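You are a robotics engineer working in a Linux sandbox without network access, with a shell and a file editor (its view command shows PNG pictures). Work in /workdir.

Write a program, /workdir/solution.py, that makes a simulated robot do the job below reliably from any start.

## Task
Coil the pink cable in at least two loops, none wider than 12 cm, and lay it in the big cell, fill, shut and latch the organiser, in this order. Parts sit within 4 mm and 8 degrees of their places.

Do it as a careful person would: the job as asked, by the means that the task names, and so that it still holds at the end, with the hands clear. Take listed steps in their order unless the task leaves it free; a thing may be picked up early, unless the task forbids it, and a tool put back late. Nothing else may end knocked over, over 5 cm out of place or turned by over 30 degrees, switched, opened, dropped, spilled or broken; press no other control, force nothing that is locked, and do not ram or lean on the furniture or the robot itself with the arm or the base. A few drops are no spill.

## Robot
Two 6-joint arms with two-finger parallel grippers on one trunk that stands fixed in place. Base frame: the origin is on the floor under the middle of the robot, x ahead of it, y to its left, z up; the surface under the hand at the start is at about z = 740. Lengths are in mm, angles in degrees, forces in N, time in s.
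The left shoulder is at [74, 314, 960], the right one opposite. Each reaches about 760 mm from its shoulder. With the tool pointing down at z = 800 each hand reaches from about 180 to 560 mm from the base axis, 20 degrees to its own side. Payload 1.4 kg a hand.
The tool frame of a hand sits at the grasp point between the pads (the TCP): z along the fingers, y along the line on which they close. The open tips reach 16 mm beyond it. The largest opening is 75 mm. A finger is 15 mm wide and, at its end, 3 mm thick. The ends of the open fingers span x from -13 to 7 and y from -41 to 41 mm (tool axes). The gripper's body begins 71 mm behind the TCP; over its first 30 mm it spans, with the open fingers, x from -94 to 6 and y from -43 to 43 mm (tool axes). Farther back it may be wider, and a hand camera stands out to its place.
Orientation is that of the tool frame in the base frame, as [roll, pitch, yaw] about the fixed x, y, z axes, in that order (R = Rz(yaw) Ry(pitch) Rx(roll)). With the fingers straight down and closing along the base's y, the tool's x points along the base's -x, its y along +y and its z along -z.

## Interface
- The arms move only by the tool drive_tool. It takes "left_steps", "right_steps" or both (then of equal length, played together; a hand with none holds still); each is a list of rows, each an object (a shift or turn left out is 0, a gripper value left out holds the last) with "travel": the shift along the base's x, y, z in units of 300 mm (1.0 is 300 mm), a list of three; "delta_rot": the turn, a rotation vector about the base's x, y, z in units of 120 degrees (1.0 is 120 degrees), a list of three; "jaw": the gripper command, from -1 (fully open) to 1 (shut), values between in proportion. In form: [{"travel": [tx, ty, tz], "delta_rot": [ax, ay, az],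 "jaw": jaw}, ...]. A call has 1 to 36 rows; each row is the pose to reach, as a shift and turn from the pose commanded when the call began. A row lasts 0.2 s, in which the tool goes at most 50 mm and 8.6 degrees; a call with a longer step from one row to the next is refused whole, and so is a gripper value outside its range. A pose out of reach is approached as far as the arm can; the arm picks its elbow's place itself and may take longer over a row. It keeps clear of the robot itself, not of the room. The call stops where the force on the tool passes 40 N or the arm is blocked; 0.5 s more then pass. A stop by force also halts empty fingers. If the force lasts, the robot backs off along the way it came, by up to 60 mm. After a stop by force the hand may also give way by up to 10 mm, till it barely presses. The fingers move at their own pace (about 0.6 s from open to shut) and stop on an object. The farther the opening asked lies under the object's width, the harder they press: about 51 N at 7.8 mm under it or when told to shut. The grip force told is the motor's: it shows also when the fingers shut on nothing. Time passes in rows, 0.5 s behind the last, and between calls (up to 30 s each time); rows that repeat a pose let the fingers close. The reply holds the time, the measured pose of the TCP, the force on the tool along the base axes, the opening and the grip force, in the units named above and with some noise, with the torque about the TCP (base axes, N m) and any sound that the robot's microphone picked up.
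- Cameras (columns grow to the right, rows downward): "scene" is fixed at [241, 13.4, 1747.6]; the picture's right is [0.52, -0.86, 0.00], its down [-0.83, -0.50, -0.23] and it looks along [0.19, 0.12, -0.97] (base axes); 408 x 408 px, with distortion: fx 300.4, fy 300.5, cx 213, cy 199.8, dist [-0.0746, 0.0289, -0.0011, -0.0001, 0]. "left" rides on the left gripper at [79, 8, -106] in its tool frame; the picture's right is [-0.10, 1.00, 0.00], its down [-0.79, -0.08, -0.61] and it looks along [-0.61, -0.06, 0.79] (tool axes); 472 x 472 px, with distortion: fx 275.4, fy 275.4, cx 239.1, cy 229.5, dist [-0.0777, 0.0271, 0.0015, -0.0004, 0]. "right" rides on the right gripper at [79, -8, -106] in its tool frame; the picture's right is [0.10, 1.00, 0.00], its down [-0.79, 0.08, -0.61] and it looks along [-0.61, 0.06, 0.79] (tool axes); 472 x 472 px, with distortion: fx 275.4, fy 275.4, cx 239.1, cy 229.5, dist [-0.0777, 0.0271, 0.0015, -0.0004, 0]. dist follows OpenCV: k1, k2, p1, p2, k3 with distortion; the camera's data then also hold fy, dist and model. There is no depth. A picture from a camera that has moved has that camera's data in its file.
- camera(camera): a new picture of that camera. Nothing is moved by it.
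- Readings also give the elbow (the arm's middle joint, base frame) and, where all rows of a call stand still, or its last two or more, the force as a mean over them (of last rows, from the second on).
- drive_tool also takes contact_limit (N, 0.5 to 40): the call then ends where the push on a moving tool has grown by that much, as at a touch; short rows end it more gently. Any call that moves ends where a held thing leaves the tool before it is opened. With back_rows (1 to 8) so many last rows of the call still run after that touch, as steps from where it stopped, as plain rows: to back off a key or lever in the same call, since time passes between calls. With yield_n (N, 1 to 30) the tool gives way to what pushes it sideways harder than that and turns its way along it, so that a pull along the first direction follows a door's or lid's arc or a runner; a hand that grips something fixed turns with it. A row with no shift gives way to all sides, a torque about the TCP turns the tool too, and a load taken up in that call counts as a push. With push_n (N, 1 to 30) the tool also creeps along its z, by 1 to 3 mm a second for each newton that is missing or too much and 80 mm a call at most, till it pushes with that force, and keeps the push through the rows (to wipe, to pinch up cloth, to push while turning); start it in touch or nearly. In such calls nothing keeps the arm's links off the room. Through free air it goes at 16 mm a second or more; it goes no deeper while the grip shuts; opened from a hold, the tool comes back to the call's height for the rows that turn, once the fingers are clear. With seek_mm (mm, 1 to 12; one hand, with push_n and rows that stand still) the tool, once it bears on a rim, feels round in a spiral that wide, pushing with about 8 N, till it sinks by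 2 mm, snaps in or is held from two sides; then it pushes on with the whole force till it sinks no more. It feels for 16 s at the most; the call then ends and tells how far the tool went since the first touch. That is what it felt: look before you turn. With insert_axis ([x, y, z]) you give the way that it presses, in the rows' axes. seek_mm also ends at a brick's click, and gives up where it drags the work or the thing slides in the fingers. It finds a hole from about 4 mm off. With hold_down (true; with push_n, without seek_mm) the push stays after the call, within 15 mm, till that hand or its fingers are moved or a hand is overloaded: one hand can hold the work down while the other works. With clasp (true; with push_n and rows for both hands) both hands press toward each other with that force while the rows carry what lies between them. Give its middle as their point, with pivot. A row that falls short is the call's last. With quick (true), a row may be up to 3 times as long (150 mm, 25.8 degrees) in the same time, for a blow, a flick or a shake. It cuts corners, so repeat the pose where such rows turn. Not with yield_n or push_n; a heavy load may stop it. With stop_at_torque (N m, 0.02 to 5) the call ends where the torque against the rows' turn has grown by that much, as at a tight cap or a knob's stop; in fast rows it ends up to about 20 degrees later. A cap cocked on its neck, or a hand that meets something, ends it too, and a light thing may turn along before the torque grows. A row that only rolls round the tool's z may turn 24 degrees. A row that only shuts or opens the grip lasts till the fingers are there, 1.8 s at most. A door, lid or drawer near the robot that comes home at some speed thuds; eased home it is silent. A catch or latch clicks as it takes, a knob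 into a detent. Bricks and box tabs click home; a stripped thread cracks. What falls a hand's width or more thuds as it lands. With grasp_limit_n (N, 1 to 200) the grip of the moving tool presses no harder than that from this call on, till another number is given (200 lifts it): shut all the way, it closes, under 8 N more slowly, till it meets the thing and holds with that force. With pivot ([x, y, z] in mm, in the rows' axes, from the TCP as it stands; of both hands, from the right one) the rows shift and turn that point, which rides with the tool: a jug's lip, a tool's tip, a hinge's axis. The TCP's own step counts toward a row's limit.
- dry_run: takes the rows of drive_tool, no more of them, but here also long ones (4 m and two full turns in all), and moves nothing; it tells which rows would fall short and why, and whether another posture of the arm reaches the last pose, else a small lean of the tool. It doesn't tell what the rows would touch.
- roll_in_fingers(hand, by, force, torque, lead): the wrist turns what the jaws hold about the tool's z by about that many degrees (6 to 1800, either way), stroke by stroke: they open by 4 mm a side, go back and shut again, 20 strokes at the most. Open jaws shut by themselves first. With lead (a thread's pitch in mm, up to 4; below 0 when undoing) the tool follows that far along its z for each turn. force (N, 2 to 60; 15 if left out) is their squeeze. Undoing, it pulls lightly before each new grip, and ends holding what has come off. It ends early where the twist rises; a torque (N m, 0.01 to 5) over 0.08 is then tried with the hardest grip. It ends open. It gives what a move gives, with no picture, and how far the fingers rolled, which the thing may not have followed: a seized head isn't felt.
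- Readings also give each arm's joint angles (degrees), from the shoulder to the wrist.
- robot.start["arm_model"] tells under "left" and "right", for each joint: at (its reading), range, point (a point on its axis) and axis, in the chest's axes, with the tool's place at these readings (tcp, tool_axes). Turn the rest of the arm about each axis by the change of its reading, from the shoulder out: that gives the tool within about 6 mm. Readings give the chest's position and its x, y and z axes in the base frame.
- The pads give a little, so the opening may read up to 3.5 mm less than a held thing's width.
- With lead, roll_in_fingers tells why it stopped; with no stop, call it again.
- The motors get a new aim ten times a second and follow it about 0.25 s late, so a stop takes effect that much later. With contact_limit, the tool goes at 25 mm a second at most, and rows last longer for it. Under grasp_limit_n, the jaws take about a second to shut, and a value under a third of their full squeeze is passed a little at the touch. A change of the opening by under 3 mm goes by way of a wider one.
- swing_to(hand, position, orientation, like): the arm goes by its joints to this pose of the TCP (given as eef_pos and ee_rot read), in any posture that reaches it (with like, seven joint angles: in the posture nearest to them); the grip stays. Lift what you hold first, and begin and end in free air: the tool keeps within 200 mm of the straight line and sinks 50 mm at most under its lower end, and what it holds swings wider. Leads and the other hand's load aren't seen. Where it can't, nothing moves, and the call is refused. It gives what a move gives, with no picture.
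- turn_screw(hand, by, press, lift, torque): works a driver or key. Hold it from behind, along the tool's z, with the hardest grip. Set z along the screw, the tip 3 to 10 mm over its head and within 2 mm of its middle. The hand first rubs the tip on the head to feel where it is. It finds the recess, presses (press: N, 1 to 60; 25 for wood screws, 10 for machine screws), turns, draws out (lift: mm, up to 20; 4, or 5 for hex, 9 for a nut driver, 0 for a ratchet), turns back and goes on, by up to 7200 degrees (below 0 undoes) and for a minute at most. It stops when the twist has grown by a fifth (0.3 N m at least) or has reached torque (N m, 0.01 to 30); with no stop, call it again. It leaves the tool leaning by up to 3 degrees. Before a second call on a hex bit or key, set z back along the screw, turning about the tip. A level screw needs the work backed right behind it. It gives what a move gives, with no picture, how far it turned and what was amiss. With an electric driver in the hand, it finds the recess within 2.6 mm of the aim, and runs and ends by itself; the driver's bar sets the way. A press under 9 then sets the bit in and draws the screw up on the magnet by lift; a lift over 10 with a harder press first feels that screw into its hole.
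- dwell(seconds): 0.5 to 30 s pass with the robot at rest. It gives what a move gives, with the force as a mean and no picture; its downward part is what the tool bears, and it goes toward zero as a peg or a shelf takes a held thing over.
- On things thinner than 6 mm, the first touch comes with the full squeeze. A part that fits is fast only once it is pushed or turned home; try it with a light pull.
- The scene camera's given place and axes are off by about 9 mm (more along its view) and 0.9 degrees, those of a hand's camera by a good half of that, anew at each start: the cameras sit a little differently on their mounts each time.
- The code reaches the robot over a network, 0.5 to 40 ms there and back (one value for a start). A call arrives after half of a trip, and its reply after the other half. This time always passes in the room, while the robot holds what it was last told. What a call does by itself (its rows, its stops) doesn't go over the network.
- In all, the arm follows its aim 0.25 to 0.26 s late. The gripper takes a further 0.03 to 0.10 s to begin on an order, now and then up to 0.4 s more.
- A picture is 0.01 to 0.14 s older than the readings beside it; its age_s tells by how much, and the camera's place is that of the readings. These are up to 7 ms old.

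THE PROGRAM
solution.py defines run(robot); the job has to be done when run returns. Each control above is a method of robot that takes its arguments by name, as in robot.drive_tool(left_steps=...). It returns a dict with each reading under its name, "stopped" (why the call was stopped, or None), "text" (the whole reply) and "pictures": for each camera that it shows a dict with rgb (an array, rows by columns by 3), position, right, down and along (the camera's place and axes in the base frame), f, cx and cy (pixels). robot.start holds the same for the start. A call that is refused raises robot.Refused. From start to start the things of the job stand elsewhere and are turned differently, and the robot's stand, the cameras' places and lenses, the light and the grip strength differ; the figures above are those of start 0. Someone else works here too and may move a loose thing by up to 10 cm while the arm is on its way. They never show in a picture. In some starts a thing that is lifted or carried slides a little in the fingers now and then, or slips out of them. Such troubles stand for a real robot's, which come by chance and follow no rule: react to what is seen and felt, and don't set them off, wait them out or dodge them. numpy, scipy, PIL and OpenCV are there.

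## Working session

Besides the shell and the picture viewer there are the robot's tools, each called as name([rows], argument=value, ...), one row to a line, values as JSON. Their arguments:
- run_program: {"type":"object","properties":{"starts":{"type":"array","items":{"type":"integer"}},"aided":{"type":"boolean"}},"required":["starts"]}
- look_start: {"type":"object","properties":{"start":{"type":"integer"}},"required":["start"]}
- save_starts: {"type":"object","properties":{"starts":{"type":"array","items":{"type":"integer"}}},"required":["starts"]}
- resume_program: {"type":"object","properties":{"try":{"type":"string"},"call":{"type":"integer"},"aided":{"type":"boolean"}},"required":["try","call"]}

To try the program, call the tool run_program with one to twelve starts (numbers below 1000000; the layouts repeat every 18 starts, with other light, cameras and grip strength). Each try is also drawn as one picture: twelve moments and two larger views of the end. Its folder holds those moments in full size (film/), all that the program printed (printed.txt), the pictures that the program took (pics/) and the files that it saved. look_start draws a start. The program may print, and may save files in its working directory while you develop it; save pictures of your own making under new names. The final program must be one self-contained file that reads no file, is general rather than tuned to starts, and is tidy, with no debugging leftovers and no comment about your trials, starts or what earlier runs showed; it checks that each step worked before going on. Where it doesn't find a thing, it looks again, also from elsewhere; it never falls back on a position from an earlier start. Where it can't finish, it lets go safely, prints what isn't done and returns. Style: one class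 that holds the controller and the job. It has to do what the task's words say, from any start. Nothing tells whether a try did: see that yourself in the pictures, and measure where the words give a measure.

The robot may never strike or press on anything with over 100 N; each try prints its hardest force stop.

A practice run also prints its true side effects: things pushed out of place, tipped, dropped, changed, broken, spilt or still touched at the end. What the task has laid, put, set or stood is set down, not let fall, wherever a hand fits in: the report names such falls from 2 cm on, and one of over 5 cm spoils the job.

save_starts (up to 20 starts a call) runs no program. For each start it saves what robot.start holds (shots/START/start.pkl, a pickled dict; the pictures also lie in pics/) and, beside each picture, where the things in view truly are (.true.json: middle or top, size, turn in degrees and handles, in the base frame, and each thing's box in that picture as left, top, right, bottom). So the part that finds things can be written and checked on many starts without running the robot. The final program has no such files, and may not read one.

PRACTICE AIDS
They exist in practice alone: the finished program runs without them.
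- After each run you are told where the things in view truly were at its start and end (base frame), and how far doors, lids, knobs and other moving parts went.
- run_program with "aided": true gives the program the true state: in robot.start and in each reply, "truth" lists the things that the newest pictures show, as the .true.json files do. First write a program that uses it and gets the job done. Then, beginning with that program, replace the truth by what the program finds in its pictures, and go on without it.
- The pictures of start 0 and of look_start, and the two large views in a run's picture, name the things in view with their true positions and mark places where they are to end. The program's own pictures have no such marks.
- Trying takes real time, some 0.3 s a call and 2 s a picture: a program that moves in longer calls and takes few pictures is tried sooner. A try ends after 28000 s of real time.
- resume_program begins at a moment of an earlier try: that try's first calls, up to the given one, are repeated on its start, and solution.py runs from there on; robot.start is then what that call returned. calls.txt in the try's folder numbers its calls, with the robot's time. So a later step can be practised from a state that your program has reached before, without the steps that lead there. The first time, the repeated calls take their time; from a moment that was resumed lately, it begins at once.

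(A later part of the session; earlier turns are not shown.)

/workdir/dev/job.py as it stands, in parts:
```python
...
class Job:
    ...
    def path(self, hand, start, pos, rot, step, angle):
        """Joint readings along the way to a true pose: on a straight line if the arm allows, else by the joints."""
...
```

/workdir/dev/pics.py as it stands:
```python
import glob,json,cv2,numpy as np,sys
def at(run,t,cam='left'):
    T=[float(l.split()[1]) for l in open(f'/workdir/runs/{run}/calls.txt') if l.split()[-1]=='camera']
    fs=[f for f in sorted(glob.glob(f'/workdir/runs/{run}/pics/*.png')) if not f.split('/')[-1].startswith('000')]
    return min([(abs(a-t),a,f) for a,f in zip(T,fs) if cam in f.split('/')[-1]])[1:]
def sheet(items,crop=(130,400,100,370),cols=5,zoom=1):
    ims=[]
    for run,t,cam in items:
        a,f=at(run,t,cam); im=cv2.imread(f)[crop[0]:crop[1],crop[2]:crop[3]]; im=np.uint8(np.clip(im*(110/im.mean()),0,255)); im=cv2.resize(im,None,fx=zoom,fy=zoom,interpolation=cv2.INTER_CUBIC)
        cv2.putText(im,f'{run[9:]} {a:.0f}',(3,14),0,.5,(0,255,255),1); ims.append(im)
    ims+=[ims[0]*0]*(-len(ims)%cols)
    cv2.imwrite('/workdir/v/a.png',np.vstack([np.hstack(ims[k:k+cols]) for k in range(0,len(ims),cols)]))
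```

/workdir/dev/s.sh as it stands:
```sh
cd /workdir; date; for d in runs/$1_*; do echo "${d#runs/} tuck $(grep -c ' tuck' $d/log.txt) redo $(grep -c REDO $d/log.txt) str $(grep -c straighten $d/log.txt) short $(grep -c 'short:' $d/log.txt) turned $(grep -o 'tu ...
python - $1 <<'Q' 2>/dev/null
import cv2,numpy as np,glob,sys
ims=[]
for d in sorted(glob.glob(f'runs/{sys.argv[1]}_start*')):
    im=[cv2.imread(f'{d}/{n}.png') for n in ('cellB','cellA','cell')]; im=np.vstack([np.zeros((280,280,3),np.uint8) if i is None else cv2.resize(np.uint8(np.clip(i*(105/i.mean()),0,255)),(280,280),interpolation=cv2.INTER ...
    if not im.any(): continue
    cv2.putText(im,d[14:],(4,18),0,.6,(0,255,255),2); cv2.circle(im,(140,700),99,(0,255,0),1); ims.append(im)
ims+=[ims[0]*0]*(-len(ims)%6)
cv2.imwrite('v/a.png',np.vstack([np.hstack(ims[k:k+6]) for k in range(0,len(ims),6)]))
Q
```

run_program(starts=[126,127,128,129,130,133,134,135,137,138,141,143], aided=true)

```text
start 126: the program ran to its end; ended at 576 s after 422 calls; force stops 0; side effects: none; picture: runs/076_start126/film.png
truly, at the start (base frame, mm): pink cable middle [443.0, -170.0, 742.0]; big cell top [400.0, 96.0, 742.0], turned -81.0 degrees; guest cable organiser middle [393.0, 128.0, 753.0], turned -81.0 degrees; strapped white cable middle [416.0, 199.0, 752.0], turned -81.0 degrees; strapped white cable middle [454.0, 375.0, 750.0], turned -124.0 degrees; organiser lid middle [524.0, 148.0, 751.0], turned to 188.4 degrees (shut 0.0, open 200.0); wide pink plug middle [600.0, -125.0, 744.0], turned -85.0 degrees; small pink plug middle [605.0, -185.0, 743.0], turned -85.0 degrees
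truly, at the end (base frame, mm): pink cable middle [416.0, 94.0, 751.0]; big cell top [409.0, 99.0, 742.0], turned -83.0 degrees; guest cable organiser middle [403.0, 132.0, 753.0], turned -83.0 degrees; strapped white cable middle [426.0, 203.0, 752.0], turned -83.0 degrees; strapped white cable middle [363.0, 194.0, 752.0], turned -85.0 degrees; left organiser latch middle [333.0, 180.0, 764.0], turned to 0.0 degrees (shut 0.0, open 110.0); organiser lid middle [405.0, 132.0, 773.0], turned to -0.0 degrees (shut 0.0, open 200.0); small pink plug middle [458.0, 145.0, 748.0], turned -5.0 degrees; right organiser latch middle [346.0, 69.0, 764.0], turned to 0.0 degrees (shut 0.0, open 110.0)
truly, parts that move: organiser lid turns from 0 (shut) to 200 (open) degrees: 188.4 at the start, -0 to 188.4 on the way, -0 at the end; left organiser latch turns from 0 (shut) to 110 (open) degrees: 88 at the start, -0 to 88.5 on the way, 0 at the end; right organiser latch turns from 0 (shut) to 110 (open) degrees: 88 at the start, -0 to 88.5 on the way, 0 at the end

start 127: the program ran to its end; ended at 545 s after 406 calls; force stops 0; side effects: none; picture: runs/076_start127/film.png
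truly, at the start (base frame, mm): pink cable middle [320.0, -256.0, 742.0]; big cell top [299.0, 6.0, 742.0], turned -104.0 degrees; guest cable organiser middle [305.0, 39.0, 753.0], turned -104.0 degrees; strapped white cable middle [353.0, 96.0, 752.0], turned -104.0 degrees; strapped white cable middle [335.0, 234.0, 750.0], turned -178.0 degrees; organiser lid middle [433.0, 7.0, 751.0], turned to 188.4 degrees (shut 0.0, open 200.0); wide pink plug middle [483.0, -261.0, 744.0], turned -102.0 degrees; small pink plug middle [470.0, -319.0, 743.0], turned -102.0 degrees; leaflet middle [631.0, -44.0, 873.0], turned -94.0 degrees
truly, at the end (base frame, mm): pink cable middle [330.0, -45.0, 752.0]; big cell top [336.0, -31.0, 742.0], turned -103.0 degrees; guest cable organiser middle [342.0, 2.0, 753.0], turned -103.0 degrees; strapped white cable middle [388.0, 59.0, 752.0], turned -103.0 degrees; strapped white cable middle [326.0, 76.0, 752.0], turned -104.0 degrees; left organiser latch middle [291.0, 71.0, 764.0], turned to 0.0 degrees (shut 0.0, open 110.0); wide pink plug middle [289.0, -48.0, 747.0], turned 60.0 degrees; right organiser latch middle [267.0, -38.0, 764.0], turned to 0.0 degrees (shut 0.0, open 110.0)
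truly, parts that move: organiser lid turns from 0 (shut) to 200 (open) degrees: 188.4 at the start, -0 to 188.4 on the way, -0 at the end; left organiser latch turns from 0 (shut) to 110 (open) degrees: 88 at the start, -0 to 110 on the way, 0 at the end; right organiser latch turns from 0 (shut) to 110 (open) degrees: 88 at the start, -0 to 88.5 on the way, 0 at the end

start 128: the program ran to its end; ended at 584 s after 437 calls; force stops 0; side effects: none; picture: runs/076_start128/film.png
truly, at the start (base frame, mm): pink cable middle [352.0, -336.0, 742.0]; big cell top [382.0, 11.0, 742.0], turned -81.0 degrees; guest cable organiser middle [375.0, 43.0, 753.0], turned -81.0 degrees; strapped white cable middle [397.0, 115.0, 752.0], turned -81.0 degrees; strapped white cable middle [335.0, 274.0, 750.0], turned -89.0 degrees; wide pink plug middle [490.0, -249.0, 744.0], turned -68.0 degrees; organiser lid middle [505.0, 65.0, 751.0], turned to 188.4 degrees (shut 0.0, open 200.0); small pink plug middle [512.0, -305.0, 743.0], turned -68.0 degrees; leaflet middle [709.0, -5.0, 873.0], turned -105.0 degrees
truly, at the end (base frame, mm): pink cable middle [410.0, -11.0, 748.0]; big cell top [407.0, -10.0, 742.0], turned -83.0 degrees; guest cable organiser middle [401.0, 23.0, 753.0], turned -83.0 degrees; strapped white cable middle [423.0, 94.0, 752.0], turned -83.0 degrees; strapped white cable middle [361.0, 84.0, 752.0], turned -83.0 degrees; left organiser latch middle [330.0, 71.0, 764.0], turned to 0.0 degrees (shut 0.0, open 110.0); wide pink plug middle [378.0, -71.0, 752.0], turned -91.0 degrees; right organiser latch middle [344.0, -40.0, 764.0], turned to 0.0 degrees (shut 0.0, open 110.0)
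truly, parts that move: organiser lid turns from 0 (shut) to 200 (open) degrees: 188.4 at the start, -0 to 188.5 on the way, -0 at the end; left organiser latch turns from 0 (shut) to 110 (open) degrees: 88 at the start, 0 to 88.5 on the way, 0 at the end; right organiser latch turns from 0 (shut) to 110 (open) degrees: 88 at the start, -0 to 88.5 on the way, 0 at the end

start 129: the program ran to its end; ended at 658 s after 474 calls; force stops 0; side effects: none; picture: runs/076_start129/film.png
truly, at the start (base frame, mm): pink cable middle [344.0, -246.0, 742.0]; big cell top [265.0, 21.0, 742.0], turned -114.0 degrees; guest cable organiser middle [277.0, 52.0, 753.0], turned -114.0 degrees; strapped white cable middle [335.0, 100.0, 752.0], turned -114.0 degrees; strapped white cable middle [334.0, 297.0, 750.0], turned -69.0 degrees; organiser lid middle [398.0, -2.0, 751.0], turned to 188.4 degrees (shut 0.0, open 200.0); wide pink plug middle [473.0, -145.0, 744.0], turned -63.0 degrees; small pink plug middle [500.0, -199.0, 743.0], turned -63.0 degrees; leaflet middle [677.0, 85.0, 873.0], turned -100.0 degrees
truly, at the end (base frame, mm): pink cable middle [365.0, -56.0, 749.0]; big cell top [364.0, -53.0, 742.0], turned -116.0 degrees; guest cable organiser middle [377.0, -22.0, 753.0], turned -116.0 degrees; strapped white cable middle [435.0, 26.0, 752.0], turned -116.0 degrees; strapped white cable middle [377.0, 52.0, 752.0], turned -114.0 degrees; wide pink plug middle [355.0, -101.0, 750.0], turned 114.0 degrees; left organiser latch middle [344.0, 56.0, 764.0], turned to 0.0 degrees (shut 0.0, open 110.0); right organiser latch middle [295.0, -45.0, 764.0], turned to 0.0 degrees (shut 0.0, open 110.0)
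truly, parts that move: organiser lid turns from 0 (shut) to 200 (open) degrees: 188.4 at the start, -0 to 189.6 on the way, -0 at the end; left organiser latch turns from 0 (shut) to 110 (open) degrees: 88 at the start, -0 to 110 on the way, 0 at the end; right organiser latch turns from 0 (shut) to 110 (open) degrees: 88 at the start, 0 to 88.5 on the way, 0 at the end

start 130: the program ran to its end; ended at 804 s after 615 calls; force stops 0; side effects: none; picture: runs/076_start130/film.png
truly, at the start (base frame, mm): pink cable middle [302.0, -409.0, 742.0]; big cell top [332.0, -38.0, 742.0], turned -90.0 degrees; guest cable organiser middle [330.0, -5.0, 753.0], turned -90.0 degrees; strapped white cable middle [363.0, 62.0, 752.0], turned -90.0 degrees; strapped white cable middle [431.0, 209.0, 750.0], turned 94.0 degrees; wide pink plug middle [448.0, -336.0, 744.0], turned -74.0 degrees; organiser lid middle [462.0, -4.0, 751.0], turned to 188.4 degrees (shut 0.0, open 200.0); small pink plug middle [464.0, -394.0, 743.0], turned -74.0 degrees
truly, at the end (base frame, mm): pink cable middle [307.0, -149.0, 754.0]; big cell top [305.0, -155.0, 742.0], turned -31.0 degrees; guest cable organiser middle [276.0, -140.0, 753.0], turned -31.0 degrees; strapped white cable middle [233.0, -76.0, 752.0], turned -15.0 degrees; strapped white cable middle [468.0, 255.0, 750.0], turned 93.0 degrees; wide pink plug middle [329.0, -201.0, 751.0], turned -27.0 degrees; small pink plug middle [282.0, -160.0, 745.0], turned -104.0 degrees
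truly, parts that move: organiser lid turns from 0 (shut) to 200 (open) degrees: 188.4 at the start, 188.4 to 194.1 on the way, 188.4 at the end; right organiser latch turns from 0 (shut) to 110 (open) degrees: 88 at the start, 87.4 to 88.4 on the way, 87.6 at the end; left organiser latch turns from 0 (shut) to 110 (open) degrees: 88 at the start, 88 to 88.4 on the way, 88.1 at the end
Stopped: the white cable does not sit in its cell. Not done: put the white cable in its cell; shut the lid; close the left latch; close the right latch.

start 133: the program ran to its end; ended at 605 s after 452 calls; force stops 0; side effects: none; picture: runs/076_start133/film.png
truly, at the start (base frame, mm): pink cable middle [304.0, -326.0, 742.0]; big cell top [289.0, 10.0, 742.0], turned -118.0 degrees; guest cable organiser middle [303.0, 40.0, 753.0], turned -118.0 degrees; strapped white cable middle [364.0, 83.0, 752.0], turned -118.0 degrees; strapped white cable middle [271.0, 245.0, 750.0], turned -178.0 degrees; wide pink plug middle [431.0, -223.0, 744.0], turned -62.0 degrees; small pink plug middle [459.0, -276.0, 743.0], turned -62.0 degrees; organiser lid middle [420.0, -22.0, 751.0], turned to 188.4 degrees (shut 0.0, open 200.0); leaflet middle [670.0, 129.0, 873.0], turned -79.0 degrees
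truly, at the end (base frame, mm): pink cable middle [293.0, -9.0, 750.0]; big cell top [301.0, 5.0, 742.0], turned -123.0 degrees; guest cable organiser middle [317.0, 34.0, 753.0], turned -123.0 degrees; strapped white cable middle [381.0, 73.0, 752.0], turned -123.0 degrees; strapped white cable middle [328.0, 107.0, 752.0], turned -120.0 degrees; left organiser latch middle [295.0, 116.0, 764.0], turned to 0.0 degrees (shut 0.0, open 110.0); wide pink plug middle [270.0, -40.0, 754.0], turned 96.0 degrees
truly, parts that move: organiser lid turns from 0 (shut) to 200 (open) degrees: 188.4 at the start, -0 to 191 on the way, -0 at the end; left organiser latch turns from 0 (shut) to 110 (open) degrees: 88 at the start, -0 to 88.5 on the way, 0 at the end; right organiser latch turns from 0 (shut) to 110 (open) degrees: 88 at the start, 0 to 88.9 on the way, 0 at the end

start 134: the program ran to its end; ended at 554 s after 433 calls; force stops 0; side effects: none; picture: runs/076_start134/film.png
truly, at the start (base frame, mm): pink cable middle [297.0, -239.0, 742.0]; big cell top [295.0, -10.0, 742.0], turned -89.0 degrees; guest cable organiser middle [293.0, 23.0, 753.0], turned -89.0 degrees; strapped white cable middle [325.0, 91.0, 752.0], turned -89.0 degrees; strapped white cable middle [456.0, 313.0, 750.0], turned -127.0 degrees; wide pink plug middle [427.0, -209.0, 744.0], turned -94.0 degrees; organiser lid middle [425.0, 25.0, 751.0], turned to 188.4 degrees (shut 0.0, open 200.0); small pink plug middle [423.0, -269.0, 743.0], turned -94.0 degrees; leaflet middle [688.0, 47.0, 873.0], turned -91.0 degrees
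truly, at the end (base frame, mm): pink cable middle [303.0, -39.0, 754.0]; big cell top [309.0, -10.0, 742.0], turned -88.0 degrees; guest cable organiser middle [306.0, 23.0, 753.0], turned -88.0 degrees; strapped white cable middle [338.0, 89.0, 752.0], turned -89.0 degrees; strapped white cable middle [456.0, 313.0, 750.0], turned -127.0 degrees; wide pink plug middle [258.0, -106.0, 746.0], turned 122.0 degrees
truly, parts that move: organiser lid turns from 0 (shut) to 200 (open) degrees: 188.4 at the start, 186.8 to 188.6 on the way, 188.4 at the end; left organiser latch turns from 0 (shut) to 110 (open) degrees: 88 at the start, 88 to 88.4 on the way, 88.4 at the end; right organiser latch turns from 0 (shut) to 110 (open) degrees: 88 at the start, 88 to 88.6 on the way, 88.6 at the end
Stopped: the pink cable could not be laid in a loop. Not done: coil the pink cable in the big cell; put the white cable in its cell; shut the lid; close the left latch; close the right latch.

start 135: the program ran to its end; ended at 607 s after 453 calls; force stops 0; side effects: none; picture: runs/076_start135/film.png
truly, at the start (base frame, mm): pink cable middle [311.0, -261.0, 742.0]; big cell top [240.0, 100.0, 742.0], turned -124.0 degrees; guest cable organiser middle [258.0, 129.0, 753.0], turned -124.0 degrees; strapped white cable middle [323.0, 165.0, 752.0], turned -124.0 degrees; strapped white cable middle [355.0, 325.0, 750.0], turned 33.0 degrees; right organiser latch middle [396.0, -33.0, 743.0], turned to 88.0 degrees (shut 0.0, open 110.0); organiser lid middle [367.0, 55.0, 751.0], turned to 188.4 degrees (shut 0.0, open 200.0); wide pink plug middle [451.0, -177.0, 744.0], turned -70.0 degrees; small pink plug middle [472.0, -234.0,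 743.0], turned -70.0 degrees; leaflet middle [689.0, 100.0, 873.0], turned -90.0 degrees
truly, at the end (base frame, mm): pink cable middle [310.0, 58.0, 750.0]; big cell top [312.0, 70.0, 742.0], turned -129.0 degrees; guest cable organiser middle [331.0, 97.0, 753.0], turned -129.0 degrees; strapped white cable middle [398.0, 129.0, 752.0], turned -129.0 degrees; strapped white cable middle [350.0, 167.0, 752.0], turned -127.0 degrees; left organiser latch middle [317.0, 181.0, 764.0], turned to 0.0 degrees (shut 0.0, open 110.0); organiser lid middle [333.0, 96.0, 773.0], turned to -0.0 degrees (shut 0.0, open 200.0); right organiser latch middle [246.0, 94.0, 764.0], turned to 0.0 degrees (shut 0.0, open 110.0); small pink plug middle [352.0, 96.0, 747.0], turned -7.0 degrees; wide pink plug middle [288.0, 57.0, 748.0], turned 62.0 degrees
truly, parts that move: right organiser latch turns from 0 (shut) to 110 (open) degrees: 88 at the start, -0 to 89 on the way, 0 at the end; organiser lid turns from 0 (shut) to 200 (open) degrees: 188.4 at the start, -0 to 189.6 on the way, -0 at the end; left organiser latch turns from 0 (shut) to 110 (open) degrees: 88 at the start, 0 to 88.5 on the way, 0 at the end

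start 137: the program ran to its end; ended at 582 s after 426 calls; force stops 0; side effects: none; picture: runs/076_start137/film.png
truly, at the start (base frame, mm): pink cable middle [318.0, -271.0, 742.0]; big cell top [419.0, -26.0, 742.0], turned -69.0 degrees; guest cable organiser middle [405.0, 4.0, 753.0], turned -69.0 degrees; strapped white cable middle [413.0, 79.0, 752.0], turned -69.0 degrees; strapped white cable middle [382.0, 204.0, 750.0], turned -165.0 degrees; wide pink plug middle [417.0, -241.0, 744.0], turned -120.0 degrees; small pink plug middle [387.0, -293.0, 743.0], turned -120.0 degrees; organiser lid middle [529.0, 51.0, 751.0], turned to 188.4 degrees (shut 0.0, open 200.0); leaflet middle [721.0, -126.0, 873.0], turned -91.0 degrees
truly, at the end (base frame, mm): pink cable middle [400.0, -25.0, 749.0]; big cell top [409.0, -15.0, 742.0], turned -74.0 degrees; guest cable organiser middle [398.0, 17.0, 753.0], turned -74.0 degrees; strapped white cable middle [409.0, 89.0, 752.0], turned -73.0 degrees; strapped white cable middle [349.0, 71.0, 752.0], turned -72.0 degrees; left organiser latch middle [320.0, 52.0, 764.0], turned to 0.0 degrees (shut 0.0, open 110.0); right organiser latch middle [352.0, -55.0, 764.0], turned to 0.0 degrees (shut 0.0, open 110.0)
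truly, parts that move: organiser lid turns from 0 (shut) to 200 (open) degrees: 188.4 at the start, -0 to 188.8 on the way, -0 at the end; left organiser latch turns from 0 (shut) to 110 (open) degrees: 88 at the start, -0 to 88.5 on the way, 0 at the end; right organiser latch turns from 0 (shut) to 110 (open) degrees: 88 at the start, -0 to 88.5 on the way, 0 at the end

start 138: the program ran to its end; ended at 838 s after 657 calls; force stops 0; side effects: none; picture: runs/076_start138/film.png
truly, at the start (base frame, mm): pink cable middle [331.0, -89.0, 742.0]; big cell top [292.0, 122.0, 742.0], turned -55.0 degrees; guest cable organiser middle [272.0, 149.0, 753.0], turned -55.0 degrees; strapped white cable middle [261.0, 222.0, 752.0], turned -55.0 degrees; strapped white cable middle [278.0, 376.0, 750.0], turned -138.0 degrees; organiser lid middle [380.0, 224.0, 751.0], turned to 188.4 degrees (shut 0.0, open 200.0); small pink plug middle [487.0, -80.0, 743.0], turned -112.0 degrees; wide pink plug middle [509.0, -24.0, 744.0], turned -112.0 degrees; leaflet middle [663.0, 98.0, 873.0], turned -87.0 degrees
truly, at the end (base frame, mm): pink cable middle [335.0, 115.0, 749.0]; big cell top [330.0, 125.0, 742.0], turned -66.0 degrees; guest cable organiser middle [315.0, 155.0, 753.0], turned -66.0 degrees; strapped white cable middle [319.0, 228.0, 752.0], turned -66.0 degrees; strapped white cable middle [219.0, 377.0, 750.0], turned -149.0 degrees; left organiser latch middle [480.0, 290.0, 743.0], turned to 88.5 degrees (shut 0.0, open 110.0); organiser lid middle [436.0, 209.0, 751.0], turned to 188.4 degrees (shut 0.0, open 200.0); wide pink plug middle [289.0, 113.0, 747.0], turned 69.0 degrees; right organiser latch middle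 [526.0, 187.0, 743.0], turned to 88.5 degrees (shut 0.0, open 110.0); small pink plug middle [398.0, 91.0, 747.0], turned -75.0 degrees
truly, parts that move: organiser lid turns from 0 (shut) to 200 (open) degrees: 188.4 at the start, 183.3 to 188.5 on the way, 188.4 at the end; right organiser latch turns from 0 (shut) to 110 (open) degrees: 88 at the start, 88 to 88.5 on the way, 88.5 at the end; left organiser latch turns from 0 (shut) to 110 (open) degrees: 88 at the start, 88 to 88.5 on the way, 88.5 at the end
Stopped: the white cable does not sit in its cell. Not done: put the white cable in its cell; shut the lid; close the left latch; close the right latch.

start 141: the program ran to its end; ended at 591 s after 433 calls; force stops 0; side effects: none; picture: runs/076_start141/film.png
truly, at the start (base frame, mm): pink cable middle [292.0, -224.0, 742.0]; big cell top [261.0, 31.0, 742.0], turned -111.0 degrees; guest cable organiser middle [271.0, 63.0, 753.0], turned -111.0 degrees; strapped white cable middle [326.0, 114.0, 752.0], turned -111.0 degrees; strapped white cable middle [340.0, 268.0, 750.0], turned -114.0 degrees; organiser lid middle [394.0, 16.0, 751.0], turned to 188.4 degrees (shut 0.0, open 200.0); wide pink plug middle [454.0, -205.0, 744.0], turned -94.0 degrees; small pink plug middle [450.0, -265.0, 743.0], turned -94.0 degrees; leaflet middle [650.0, 174.0, 873.0], turned -87.0 degrees
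truly, at the end (base frame, mm): pink cable middle [310.0, -6.0, 749.0]; big cell top [319.0, -7.0, 742.0], turned -116.0 degrees; guest cable organiser middle [332.0, 24.0, 753.0], turned -116.0 degrees; strapped white cable middle [391.0, 73.0, 752.0], turned -115.0 degrees; strapped white cable middle [333.0, 98.0, 752.0], turned -115.0 degrees; left organiser latch middle [299.0, 102.0, 764.0], turned to 0.0 degrees (shut 0.0, open 110.0); wide pink plug middle [293.0, -49.0, 751.0], turned 101.0 degrees
truly, parts that move: organiser lid turns from 0 (shut) to 200 (open) degrees: 188.4 at the start, -0 to 190.2 on the way, -0 at the end; right organiser latch turns from 0 (shut) to 110 (open) degrees: 88 at the start, 0 to 88.8 on the way, 0 at the end; left organiser latch turns from 0 (shut) to 110 (open) degrees: 88 at the start, -0 to 88.5 on the way, 0 at the end

start 143: the program ran to its end; ended at 516 s after 378 calls; force stops 0; side effects: none; picture: runs/076_start143/film.png
truly, at the start (base frame, mm): pink cable middle [342.0, -210.0, 742.0]; big cell top [306.0, 34.0, 742.0], turned -86.0 degrees; guest cable organiser middle [302.0, 67.0, 753.0], turned -86.0 degrees; strapped white cable middle [331.0, 136.0, 752.0], turned -86.0 degrees; strapped white cable middle [389.0, 298.0, 750.0], turned 56.0 degrees; organiser lid middle [434.0, 76.0, 751.0], turned to 188.4 degrees (shut 0.0, open 200.0); wide pink plug middle [501.0, -244.0, 744.0], turned -113.0 degrees; small pink plug middle [478.0, -299.0, 743.0], turned -113.0 degrees; leaflet middle [694.0, -37.0, 873.0], turned -86.0 degrees
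truly, at the end (base frame, mm): pink cable middle [335.0, -7.0, 750.0]; big cell top [337.0, -4.0, 742.0], turned -90.0 degrees; guest cable organiser middle [335.0, 29.0, 753.0], turned -90.0 degrees; strapped white cable middle [367.0, 96.0, 752.0], turned -90.0 degrees; strapped white cable middle [303.0, 96.0, 752.0], turned -89.0 degrees; left organiser latch middle [271.0, 85.0, 764.0], turned to 0.0 degrees (shut 0.0, open 110.0)
truly, parts that move: organiser lid turns from 0 (shut) to 200 (open) degrees: 188.4 at the start, -0 to 188.4 on the way, -0 at the end; left organiser latch turns from 0 (shut) to 110 (open) degrees: 88 at the start, -0 to 88.5 on the way, 0 at the end; right organiser latch turns from 0 (shut) to 110 (open) degrees: 88 at the start, -0 to 88.6 on the way, 0 at the end
```

```bash
cd /workdir; sh dev/s.sh 076 2>&1 | cut -c1-120; python - <<'Q'
import cv2; im=cv2.imread('/workdir/v/a.png'); im=np=__import__('numpy').vstack([im[560:840],im[1400:1680]]); cv2.imwrite('/workdir/v/a.png',im)
Q
echo 130; awk '$1>440' runs/076_start130/log.txt | grep -v -E "sweep|own" | cut -c1-120 | head -42; echo 138; awk '$1>450' runs/076_start138/log.txt | grep -v -E "relocate|sweep|own" | cut -c1-130 | head -48;  echo 134; awk '$1>275' runs/076_start134/log.txt | grep -v -E "relocate|sweep|own" | cut -c1-120 | head -50
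```

```text
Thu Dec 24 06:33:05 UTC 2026
076_start126 tuck 0 redo 0 str 1 short 0 turned 258 273  448.2 571.3 DONE
076_start127 tuck 0 redo 0 str 0 short 0 turned 249 262  428.1 540.9 DONE
076_start128 tuck 1 redo 0 str 0 short 1 turned 269 279  451.5 579.3 DONE
076_start129 tuck 0 redo 0 str 0 short 1 turned 265 232  487.6 654.3 DONE
076_start130 tuck 2 redo 0 str 1 short 3 turned 274  625.6 797.0 FAILED the white cable does not sit in its cell
076_start133 tuck 1 redo 0 str 1 short 0 turned 232 238  489.3 601.9 DONE
076_start134 tuck 0 redo 0 str 2 short 8 turned 273 163 197 157 147   539.5 FAILED the pink cable could not be laid in a
076_start135 tuck 0 redo 0 str 1 short 0 turned 246 242  480.3 603.2 DONE
076_start137 tuck 0 redo 0 str 0 short 1 turned 259 276  437.5 577.1 DONE
076_start138 tuck 0 redo 0 str 0 short 0 turned 279 265  646.2 834.9 FAILED the white cable does not sit in its cell
076_start141 tuck 0 redo 0 str 0 short 0 turned 261 264  465.8 587.5 DONE
076_start143 tuck 0 redo 0 str 0 short 0 turned 265 255  392.3 512.1 DONE
130
440.9 relocate 17 87 [ 53.5 -85.4 -25.6] -1.5
440.9 laid None 412
459.3 relocate 22 138 [-0.8  1.6 -0.8] -6.6
459.3 spill right [-45.5 -44.8 -41.7] [-16.  -3.]
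465.8 strand right [288.9 -74.8] -117 0.52 [299.6 -80.2 800.5]
470.8 line up 0 0.37
474.6 tuck [299.6 -80.2 800.5] -117 0 (-88.9205287151099, -24, -116.9205287151099) 1.2
474.6 swing 92 0 0
481.4 relocate 23 117 [-5.1  4.1 -1.1] 6.0
481.4 spill right [-23.  -22.1 -19. ] [-12.  -4.]
502.5 wipe right 1 90.0 37 32 0 -90 [-0. -2.] [-0. -1.] [-3. -4.] [2. 5.] [1. 0.] [4. 5.] [-5. -4.]
505.2 relocate 22 126 [-14.2 -30.4   0.9] 11.0
505.2 spill right [-15.6 -14.8 -11.6] [-17.  25.]
525.6 wipe right 1 90.0 41 25 0 -90 [-1. -2.] [0. 1.] [-2. -4.] [-3.  1.] [-1. -1.] [ 7. 10.] [ -6. -12.]
528.4 relocate 21 105 [ -7.3 -22.8   1.3] 10.9
528.4 spill right [-11.9 -11.   -7.9] [-19.  18.]
546.0 wipe right 1 90.0 45 20 0 -90 [0. 1.] [ 0. -1.] [-2. -2.] [-1.  2.] [-1. -0.] [ 6. 10.] [ -6. -12.]
548.7 relocate 24 116 [ 0.2 -1.3 -0.7] 9.5
548.7 spill right [-2.5 -1.   2.5] [-17.  -7.]
555.0 relocate 20 125 [ 0.8 -3.4 -0.2] -1.2
555.0 spill left [-34.9 -32.8 -26.3] [-129.   70.]
563.9 strand right [ 442.9 -195.2] 53 0.0 [ 442.9 -195.2  753. ]
563.9 tuck None 53 0 False 75.0
582.0 wipe right 1 0 12 41 0 90 [-1.  2.] [-0. -1.] [-3. -4.] [2. 4.] [-1. -2.] [4. 6.] [-4. -7.]
586.3 relocate 21 132 [-35.   16.8  -3.4] 8.1
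586.3 spill right [2.7 3.4 5.4] [25. -5.]
592.3 relocate 19 123 [-3.4  4.5 -0.3] 7.9
592.3 spill left [-16.5 -14.   -6.6] [-139.    1.]
615.1 wipe right 1 0 19 22 0 90 [-0. -2.] [-1. -1.] [-3. -4.] [1. 1.] [0. 0.] [0. 2.] [-1. -2.]
619.4 relocate 23 132 [-4.6  1.3  0.2] 7.3
619.4 spill right [-0.   0.5  2.3] [-11.  -5.]
625.6 relocate 19 117 [-17.3  12.4  -0.5] 8.1
625.6 spill left [3.7 5.7 7.2] [-121.   -0.]
625.6 COILED {}
629.2 room 0 0
633.2 bundle 0.76 [429.6 218.8 185.    0. ]
638.3 close 0.08934017597031488 [ -5.6  -0.2 -12.5   0. ]
645.8 bundle 0.69 [464.9 266.1 183.5   0. ]
650.5 close 0.7045292047359014 [ 0.4 -1.5  1.4  0. ]
655.9 white [0 8 0] 0.0 [-0.1 -2.2  7.7]
663.1 bundle 0.69 [464.8 264.7 183.5   0. ]
667.9 close 0.6978857242888256 [ 0.8 -0.4  1.   0. ]
138
452.5 tail 164 [ -22. -249.] -69 yaw -69 0 30 1.1 bend 49
457.2 taut 447 445
462.6 turn round 278 189 195 19 36 118
474.0 traced 115 [-63.6  99.8] 1.0
474.0 hook 0.55 [ 6. -2.] -18
482.8 tail 136 [  47. -170.] 111 yaw -69 0 30 1.5 bend 49
482.8 stroke 1 turned 279 can 527
485.1 holds right 10.0 53 1.4 56.1
511.2 laid None 289
527.6 tail 32 [ 162. -186.] -80 yaw 100 0 30 1.5 bend -43
532.9 taut 399 408
552.2 tail 88 [ 125. -244.] -101 yaw 79 0 30 1.0 bend 96
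556.3 taut 386 394
575.5 tail 152 [  96. -188.] -84 yaw 96 0 30 1.0 bend 69
580.1 taut 386 381
585.3 turn round 229 180 146 15 -11 -51
595.5 traced -13 [-2.7 -9.7] 1.0
604.4 tail 128 [   3. -154.] 127 yaw 127 0 30 1.2 bend 76
604.4 stroke -1 turned 265 can 453
606.7 holds right 12.6 112 1.1 56.2
626.2 laid -4.5 0
640.5 spill right [4.4 5.2 7.2] [-145.   -9.]
646.2 spill left [4.9 5.4 7.1] [-14.  11.]
646.2 COILED {}
648.5 room 0 0
659.2 bundle 0.44 [412.9 225.4 102.5   0. ]
661.2 bundle 0.45 [414.9 224.7 107.5   0. ]
664.6 bundle 0.44 [413.4 226.5 104.    0. ]
666.7 bundle 0.45 [414.6 224.7 107.    0. ]
677.9 bundle 0.44 [412.7 225.4 103.5   0. ]
679.9 bundle 0.45 [415.1 224.9 106.5   0. ]
683.3 bundle 0.43 [523.4 303.6  -1.    0. ]
685.4 bundle 0.45 [415.  224.3 107.4   0. ]
696.6 bundle 0.43 [412.6 225.4 103.    0. ]
698.6 bundle 0.45 [415.1 224.9 106.5   0. ]
702.1 bundle 0.43 [525.6 303.4   2.    0. ]
704.1 bundle 0.45 [415.  224.3 107.5   0. ]
711.2 bundle 0 None
711.2 bundle 0 None
715.3 bundle 0.43 [412.9 225.4 103.    0. ]
717.3 bundle 0.45 [414.9 225.1 107.4   0. ]
720.8 bundle 0.41 [526.7 300.4  15.4   0. ]
722.8 bundle 0.45 [414.6 224.3 107.6   0. ]
734.0 bundle 0.44 [412.7 225.4 103.5   0. ]
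736.0 bundle 0.45 [415.1 224.9 106.    0. ]
739.5 bundle 0.44 [522.6 302.9   0.    0. ]
741.5 bundle 0.45 [414.8 224.5 107.5   0. ]
752.7 bundle 0.44 [412.9 225.4 103.5   0. ]
134
281.2 tail 136 [  57. -174.] 105 yaw -75 0 30 1.0 bend 51
281.2 stroke 1 turned 273 can 518
283.4 holds right 8.2 39 1.0 54.3
310.2 laid -9.4 110
324.6 tail 32 [ 146. -108.] -61 yaw 119 0 30 2.0 bend -71
329.1 taut 381 396
349.3 tail 92 [ 127. -236.] -86 yaw 94 0 30 1.5 bend 50
353.9 taut 377 376
367.1 no tail grip 152 [113.2 -50.4] 30 0.9090909090909091
377.7 tail 152 [  70. -119.] -90 yaw 90 0 30 1.5 bend -2
380.7 taut 310 372
385.9 turn round 153 128 147 0 -11 -52
388.9 short: 47 []
397.3 short: 46 []
402.1 traced -96 [ 8.8 25.7] 0.8604651162790697
402.1 hook 0.23 [ 5. 15.] -63
402.1 no tail grip 128 [ 26.4 -44.7] 6 0.8421052631578947
404.6 no tail grip 128 [ 25.6 -27.7] 10 0.868421052631579
407.2 grip [213.9 -93.9 744. ] 176 None
407.2 straighten None
411.6 strand right [222.9 -97.9] -4 0.71 [222.9 -98.9 750.5]
411.6 grip strand [222.9 -98.9 750.5]
414.9 line up 1 0.67
435.5 tail 128 [  26. -117.] -131 yaw 49 0 30 1.5 bend 33
435.5 stroke -1 turned 163 can 283
436.9 turn round 238 214 146 0 49 -51
440.6 short: 78 []
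444.2 short: 48 []
446.7 traced -62 [-16.2 -20.6] 0.9302325581395349
453.4 tail 128 [  11. -142.] -165 yaw 15 0 30 0.0 bend -22
453.4 stroke -1 turned 197 can 283
454.8 turn round 238 214 146 14 15 -51
463.0 hook 0.09 [0. 0.] -24
463.0 no tail
472.8 tail 128 [  41. -116.] -125 yaw 55 0 30 0.0 bend -2
472.8 stroke -1 turned 157 can 283
474.2 turn round 238 214 146 0 55 -51
483.0 hook 0.09 [0. 0.] -24
483.0 no tail
485.7 no tail grip 128 [  46.6 -109.6] 30 0.8421052631578947
489.8 strand right [ 255.2 -103.9] -38 0.7 [ 251.5 -108.6  755.5]
489.8 grip strand [ 251.5 -108.6  755.5]
492.9 short: 33 ['row 11 (row 11: joint 6 at its end (1 is at the shoulder); short by 1.0 mm and 3.0 degrees)']
492.9 no room [ 251.5 -108.6  755.5]
505.1 tail 128 [  43. -120.] -115 yaw 65 0 30 1.2 bend 4
505.1 stroke -1 turned 147 can 283
506.6 turn round 238 214 146 0 65 -51
510.7 short: 67 []
514.4 short: 51 ['row 3 (right hand): the held thing left the tool; the commanded pose is now the measured one']
517.0 traced -109 [ 14.1 145.9] 1.0
```

View /workdir/v/a.png

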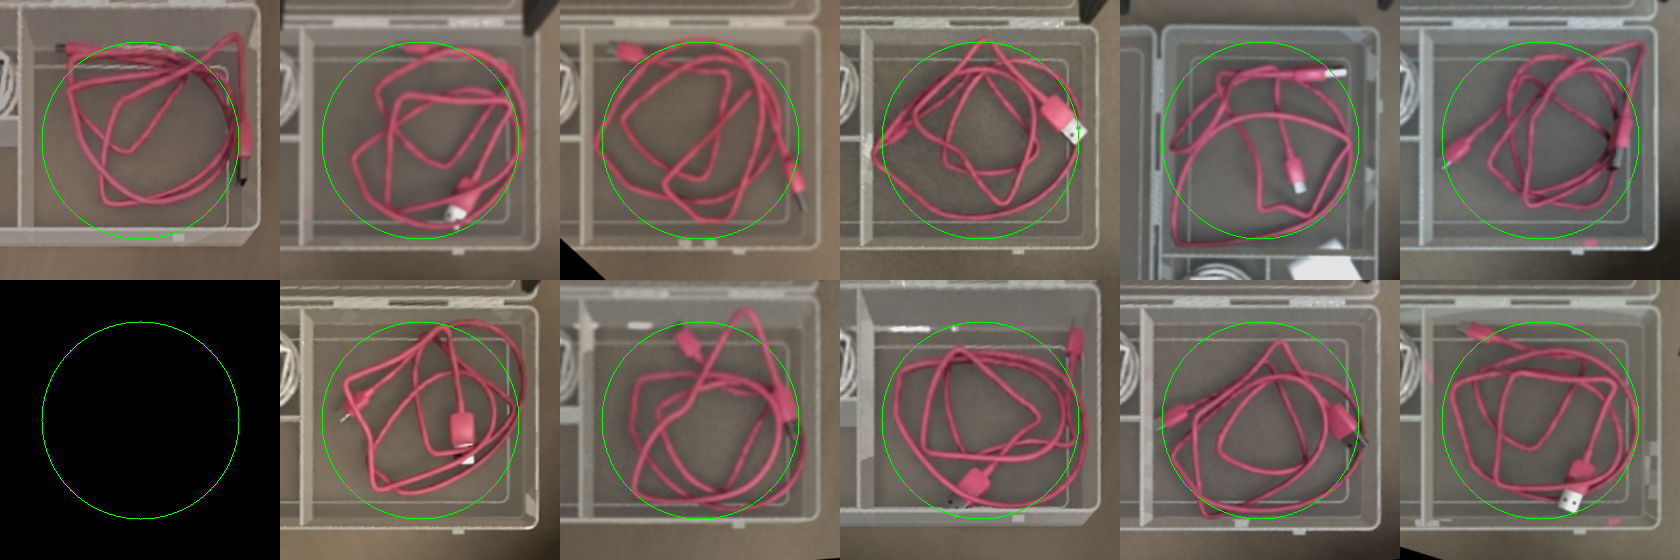

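```bash
cd /workdir && awk '$1>60 && $1<441' runs/076_start130/log.txt | grep -v -E "sweep \[\]|line up|holds" | cut -c1-125 | tail -52; echo; awk '$1>60 && $1<175' runs/076_start134/log.txt | grep -E "left grip|STATE|own|grip|taut" | cut -c1-125; awk '$1>305 && $1<335' runs/076_start134/log.txt | cut -c1-125;  python - <<'Q' 2>&1 | tail -3
import sys; sys.path.insert(0,'dev')
from pics import *
sheet([('076_start134',t,'right') for t in (315.5,341,366,369)]+[('076_start130',t,'right') for t in (300,330,360,385,400,410,420,441)],(0,400,36,436),4,1.)
Q
```

```text
203.6 tail 100 [ -32. -312.] -43 yaw -43 0 30 0.7 bend 62
208.2 taut 444 446
217.4 own 1 [  70. -203.] 11.6 0.5 3.4
218.7 own 1 [  68. -203.] 12.4 0.6 3.4
227.0 tail 164 [ -27. -249.] -69 yaw -69 0 30 1.6 bend 61
230.9 taut 443 439
236.4 turn round 274 187 176 33 36 99
246.5 relocate 16 148 [-1.1  1.8  0.1] 8.7
248.5 own 1 [ -54. -200.] 10.3 1.2 4.1
248.5 traced 123 [-68.   98.4] 0.9777777777777777
248.5 hook 0.49 [ 3. -3.] -9
257.1 tail 136 [  52. -168.] 106 yaw -74 0 30 1.4 bend 61
257.1 stroke 1 turned 274 can 513
287.1 relocate 22 222 [ 0.3 -2.8 -0.1] 0.2
287.1 laid None 184
289.6 own 1 [-19.  55.] 11.8 1.3 4.1
293.3 own -1 [ 180. -183.] 17.4 0.7 10.7
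294.5 own -1 [ 179. -182.] 17.9 0.6 11.3
304.1 tail 32 [ 161. -141.] -70 yaw 110 0 30 1.4 bend -65
309.0 taut 407 408
318.9 own -1 [  67. -278.] 16.0 0.4 8.7
320.1 own -1 [  65. -278.] 14.6 0.8 7.2
328.4 tail 88 [ 122. -251.] -105 yaw 75 0 30 1.6 bend 111
332.1 taut 397 402
341.5 own -1 [  35. -179.] 17.4 0.6 10.7
342.7 own -1 [  34. -179.] 17.0 0.2 10.1
352.0 tail 156 [ 121. -190.] -55 yaw 125 0 30 0.9 bend 99
357.3 taut 392 392
362.6 turn round 231 173 170 14 -11 -75
370.8 relocate 27 220 [-4.4  0.4 -1.1] 0.1
373.0 hook 0.36 [-25. -19.] -63
373.0 no tail grip 128 [   3.  -142.4] 8 1.0
378.9 own -1 [ 47. -72.] 13.0 3.0 3.3
380.5 own -1 [ 49. -73.] 11.0 1.5 2.6
380.5 no tail grip 128 [-25.3  10.5] 6 0.8947368421052632
381.8 own -1 [ 50. -73.] 11.0 1.4 2.6
386.2 strand right [ 373.1 -108.5] 0 0.54 [ 373.7 -104.6  748. ]
386.2 grip [ 373.7 -104.6  748. ] 0 (0.0030262388136890195, 0, 0.0030262388136890195)
394.9 straighten (0.0030262388136890195, 0, 0.0030262388136983245)
398.7 short: 45 []
401.0 SOUND heard: thud
402.1 short: 47 []
404.7 own -1 [ 187. -146.] 10.7 3.6 5.9
406.1 no tail
407.3 own -1 [131. -90.] 7.9 2.8 6.9
408.8 own -1 [133. -82.] 7.9 1.5 6.9
408.8 no tail grip 128 [46.8 20.2] 30 0.9210526315789473
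415.1 strand right [ 496.3 -116.2] -49 0.51 [ 492.4 -120.7  758. ]
415.1 grip strand [ 492.4 -120.7  758. ]
430.1 short: 56 ['row 5 (right hand): the held thing left the tool; the commanded pose is now the measured one']
440.9 relocate 17 87 [ 53.5 -85.4 -25.6] -1.5
440.9 laid None 412

111.4 own 1 [ 105. -265.] 11.0 0.0 2.5
112.8 grip [ 411.1 -277.1  744. ] -4 (-4.480537361861326, 0, -4.480537361861326)
126.3 grip [ 414.6 -217.1  744. ] -3 (-2.9367997070367666, 0, -2.9367997070367666)
158.2 left grip (-12, array([   0.4, -125. ]), array([ 67.,  52., -12.]))
310.2 relocate 24 232 [ 0.3 -2.9 -0.3] 0.5
310.2 own 1 [44. 31.] 9.8 1.5 4.1
310.2 laid -9.4 110
314.1 own -1 [ 169. -148.] 18.7 1.8 12.5
315.3 own -1 [ 169. -145.] 17.4 0.4 10.7
324.6 tail 32 [ 146. -108.] -61 yaw 119 0 30 2.0 bend -71
324.6 sweep [] (119, 0, 0) (95, 0, 0)
329.1 taut 381 396
329.1 sweep [] (70, 0, 0) (-40, 0, 0)
333.4 sweep [] (-30, 0, 0) (-30, 0, 0)
```

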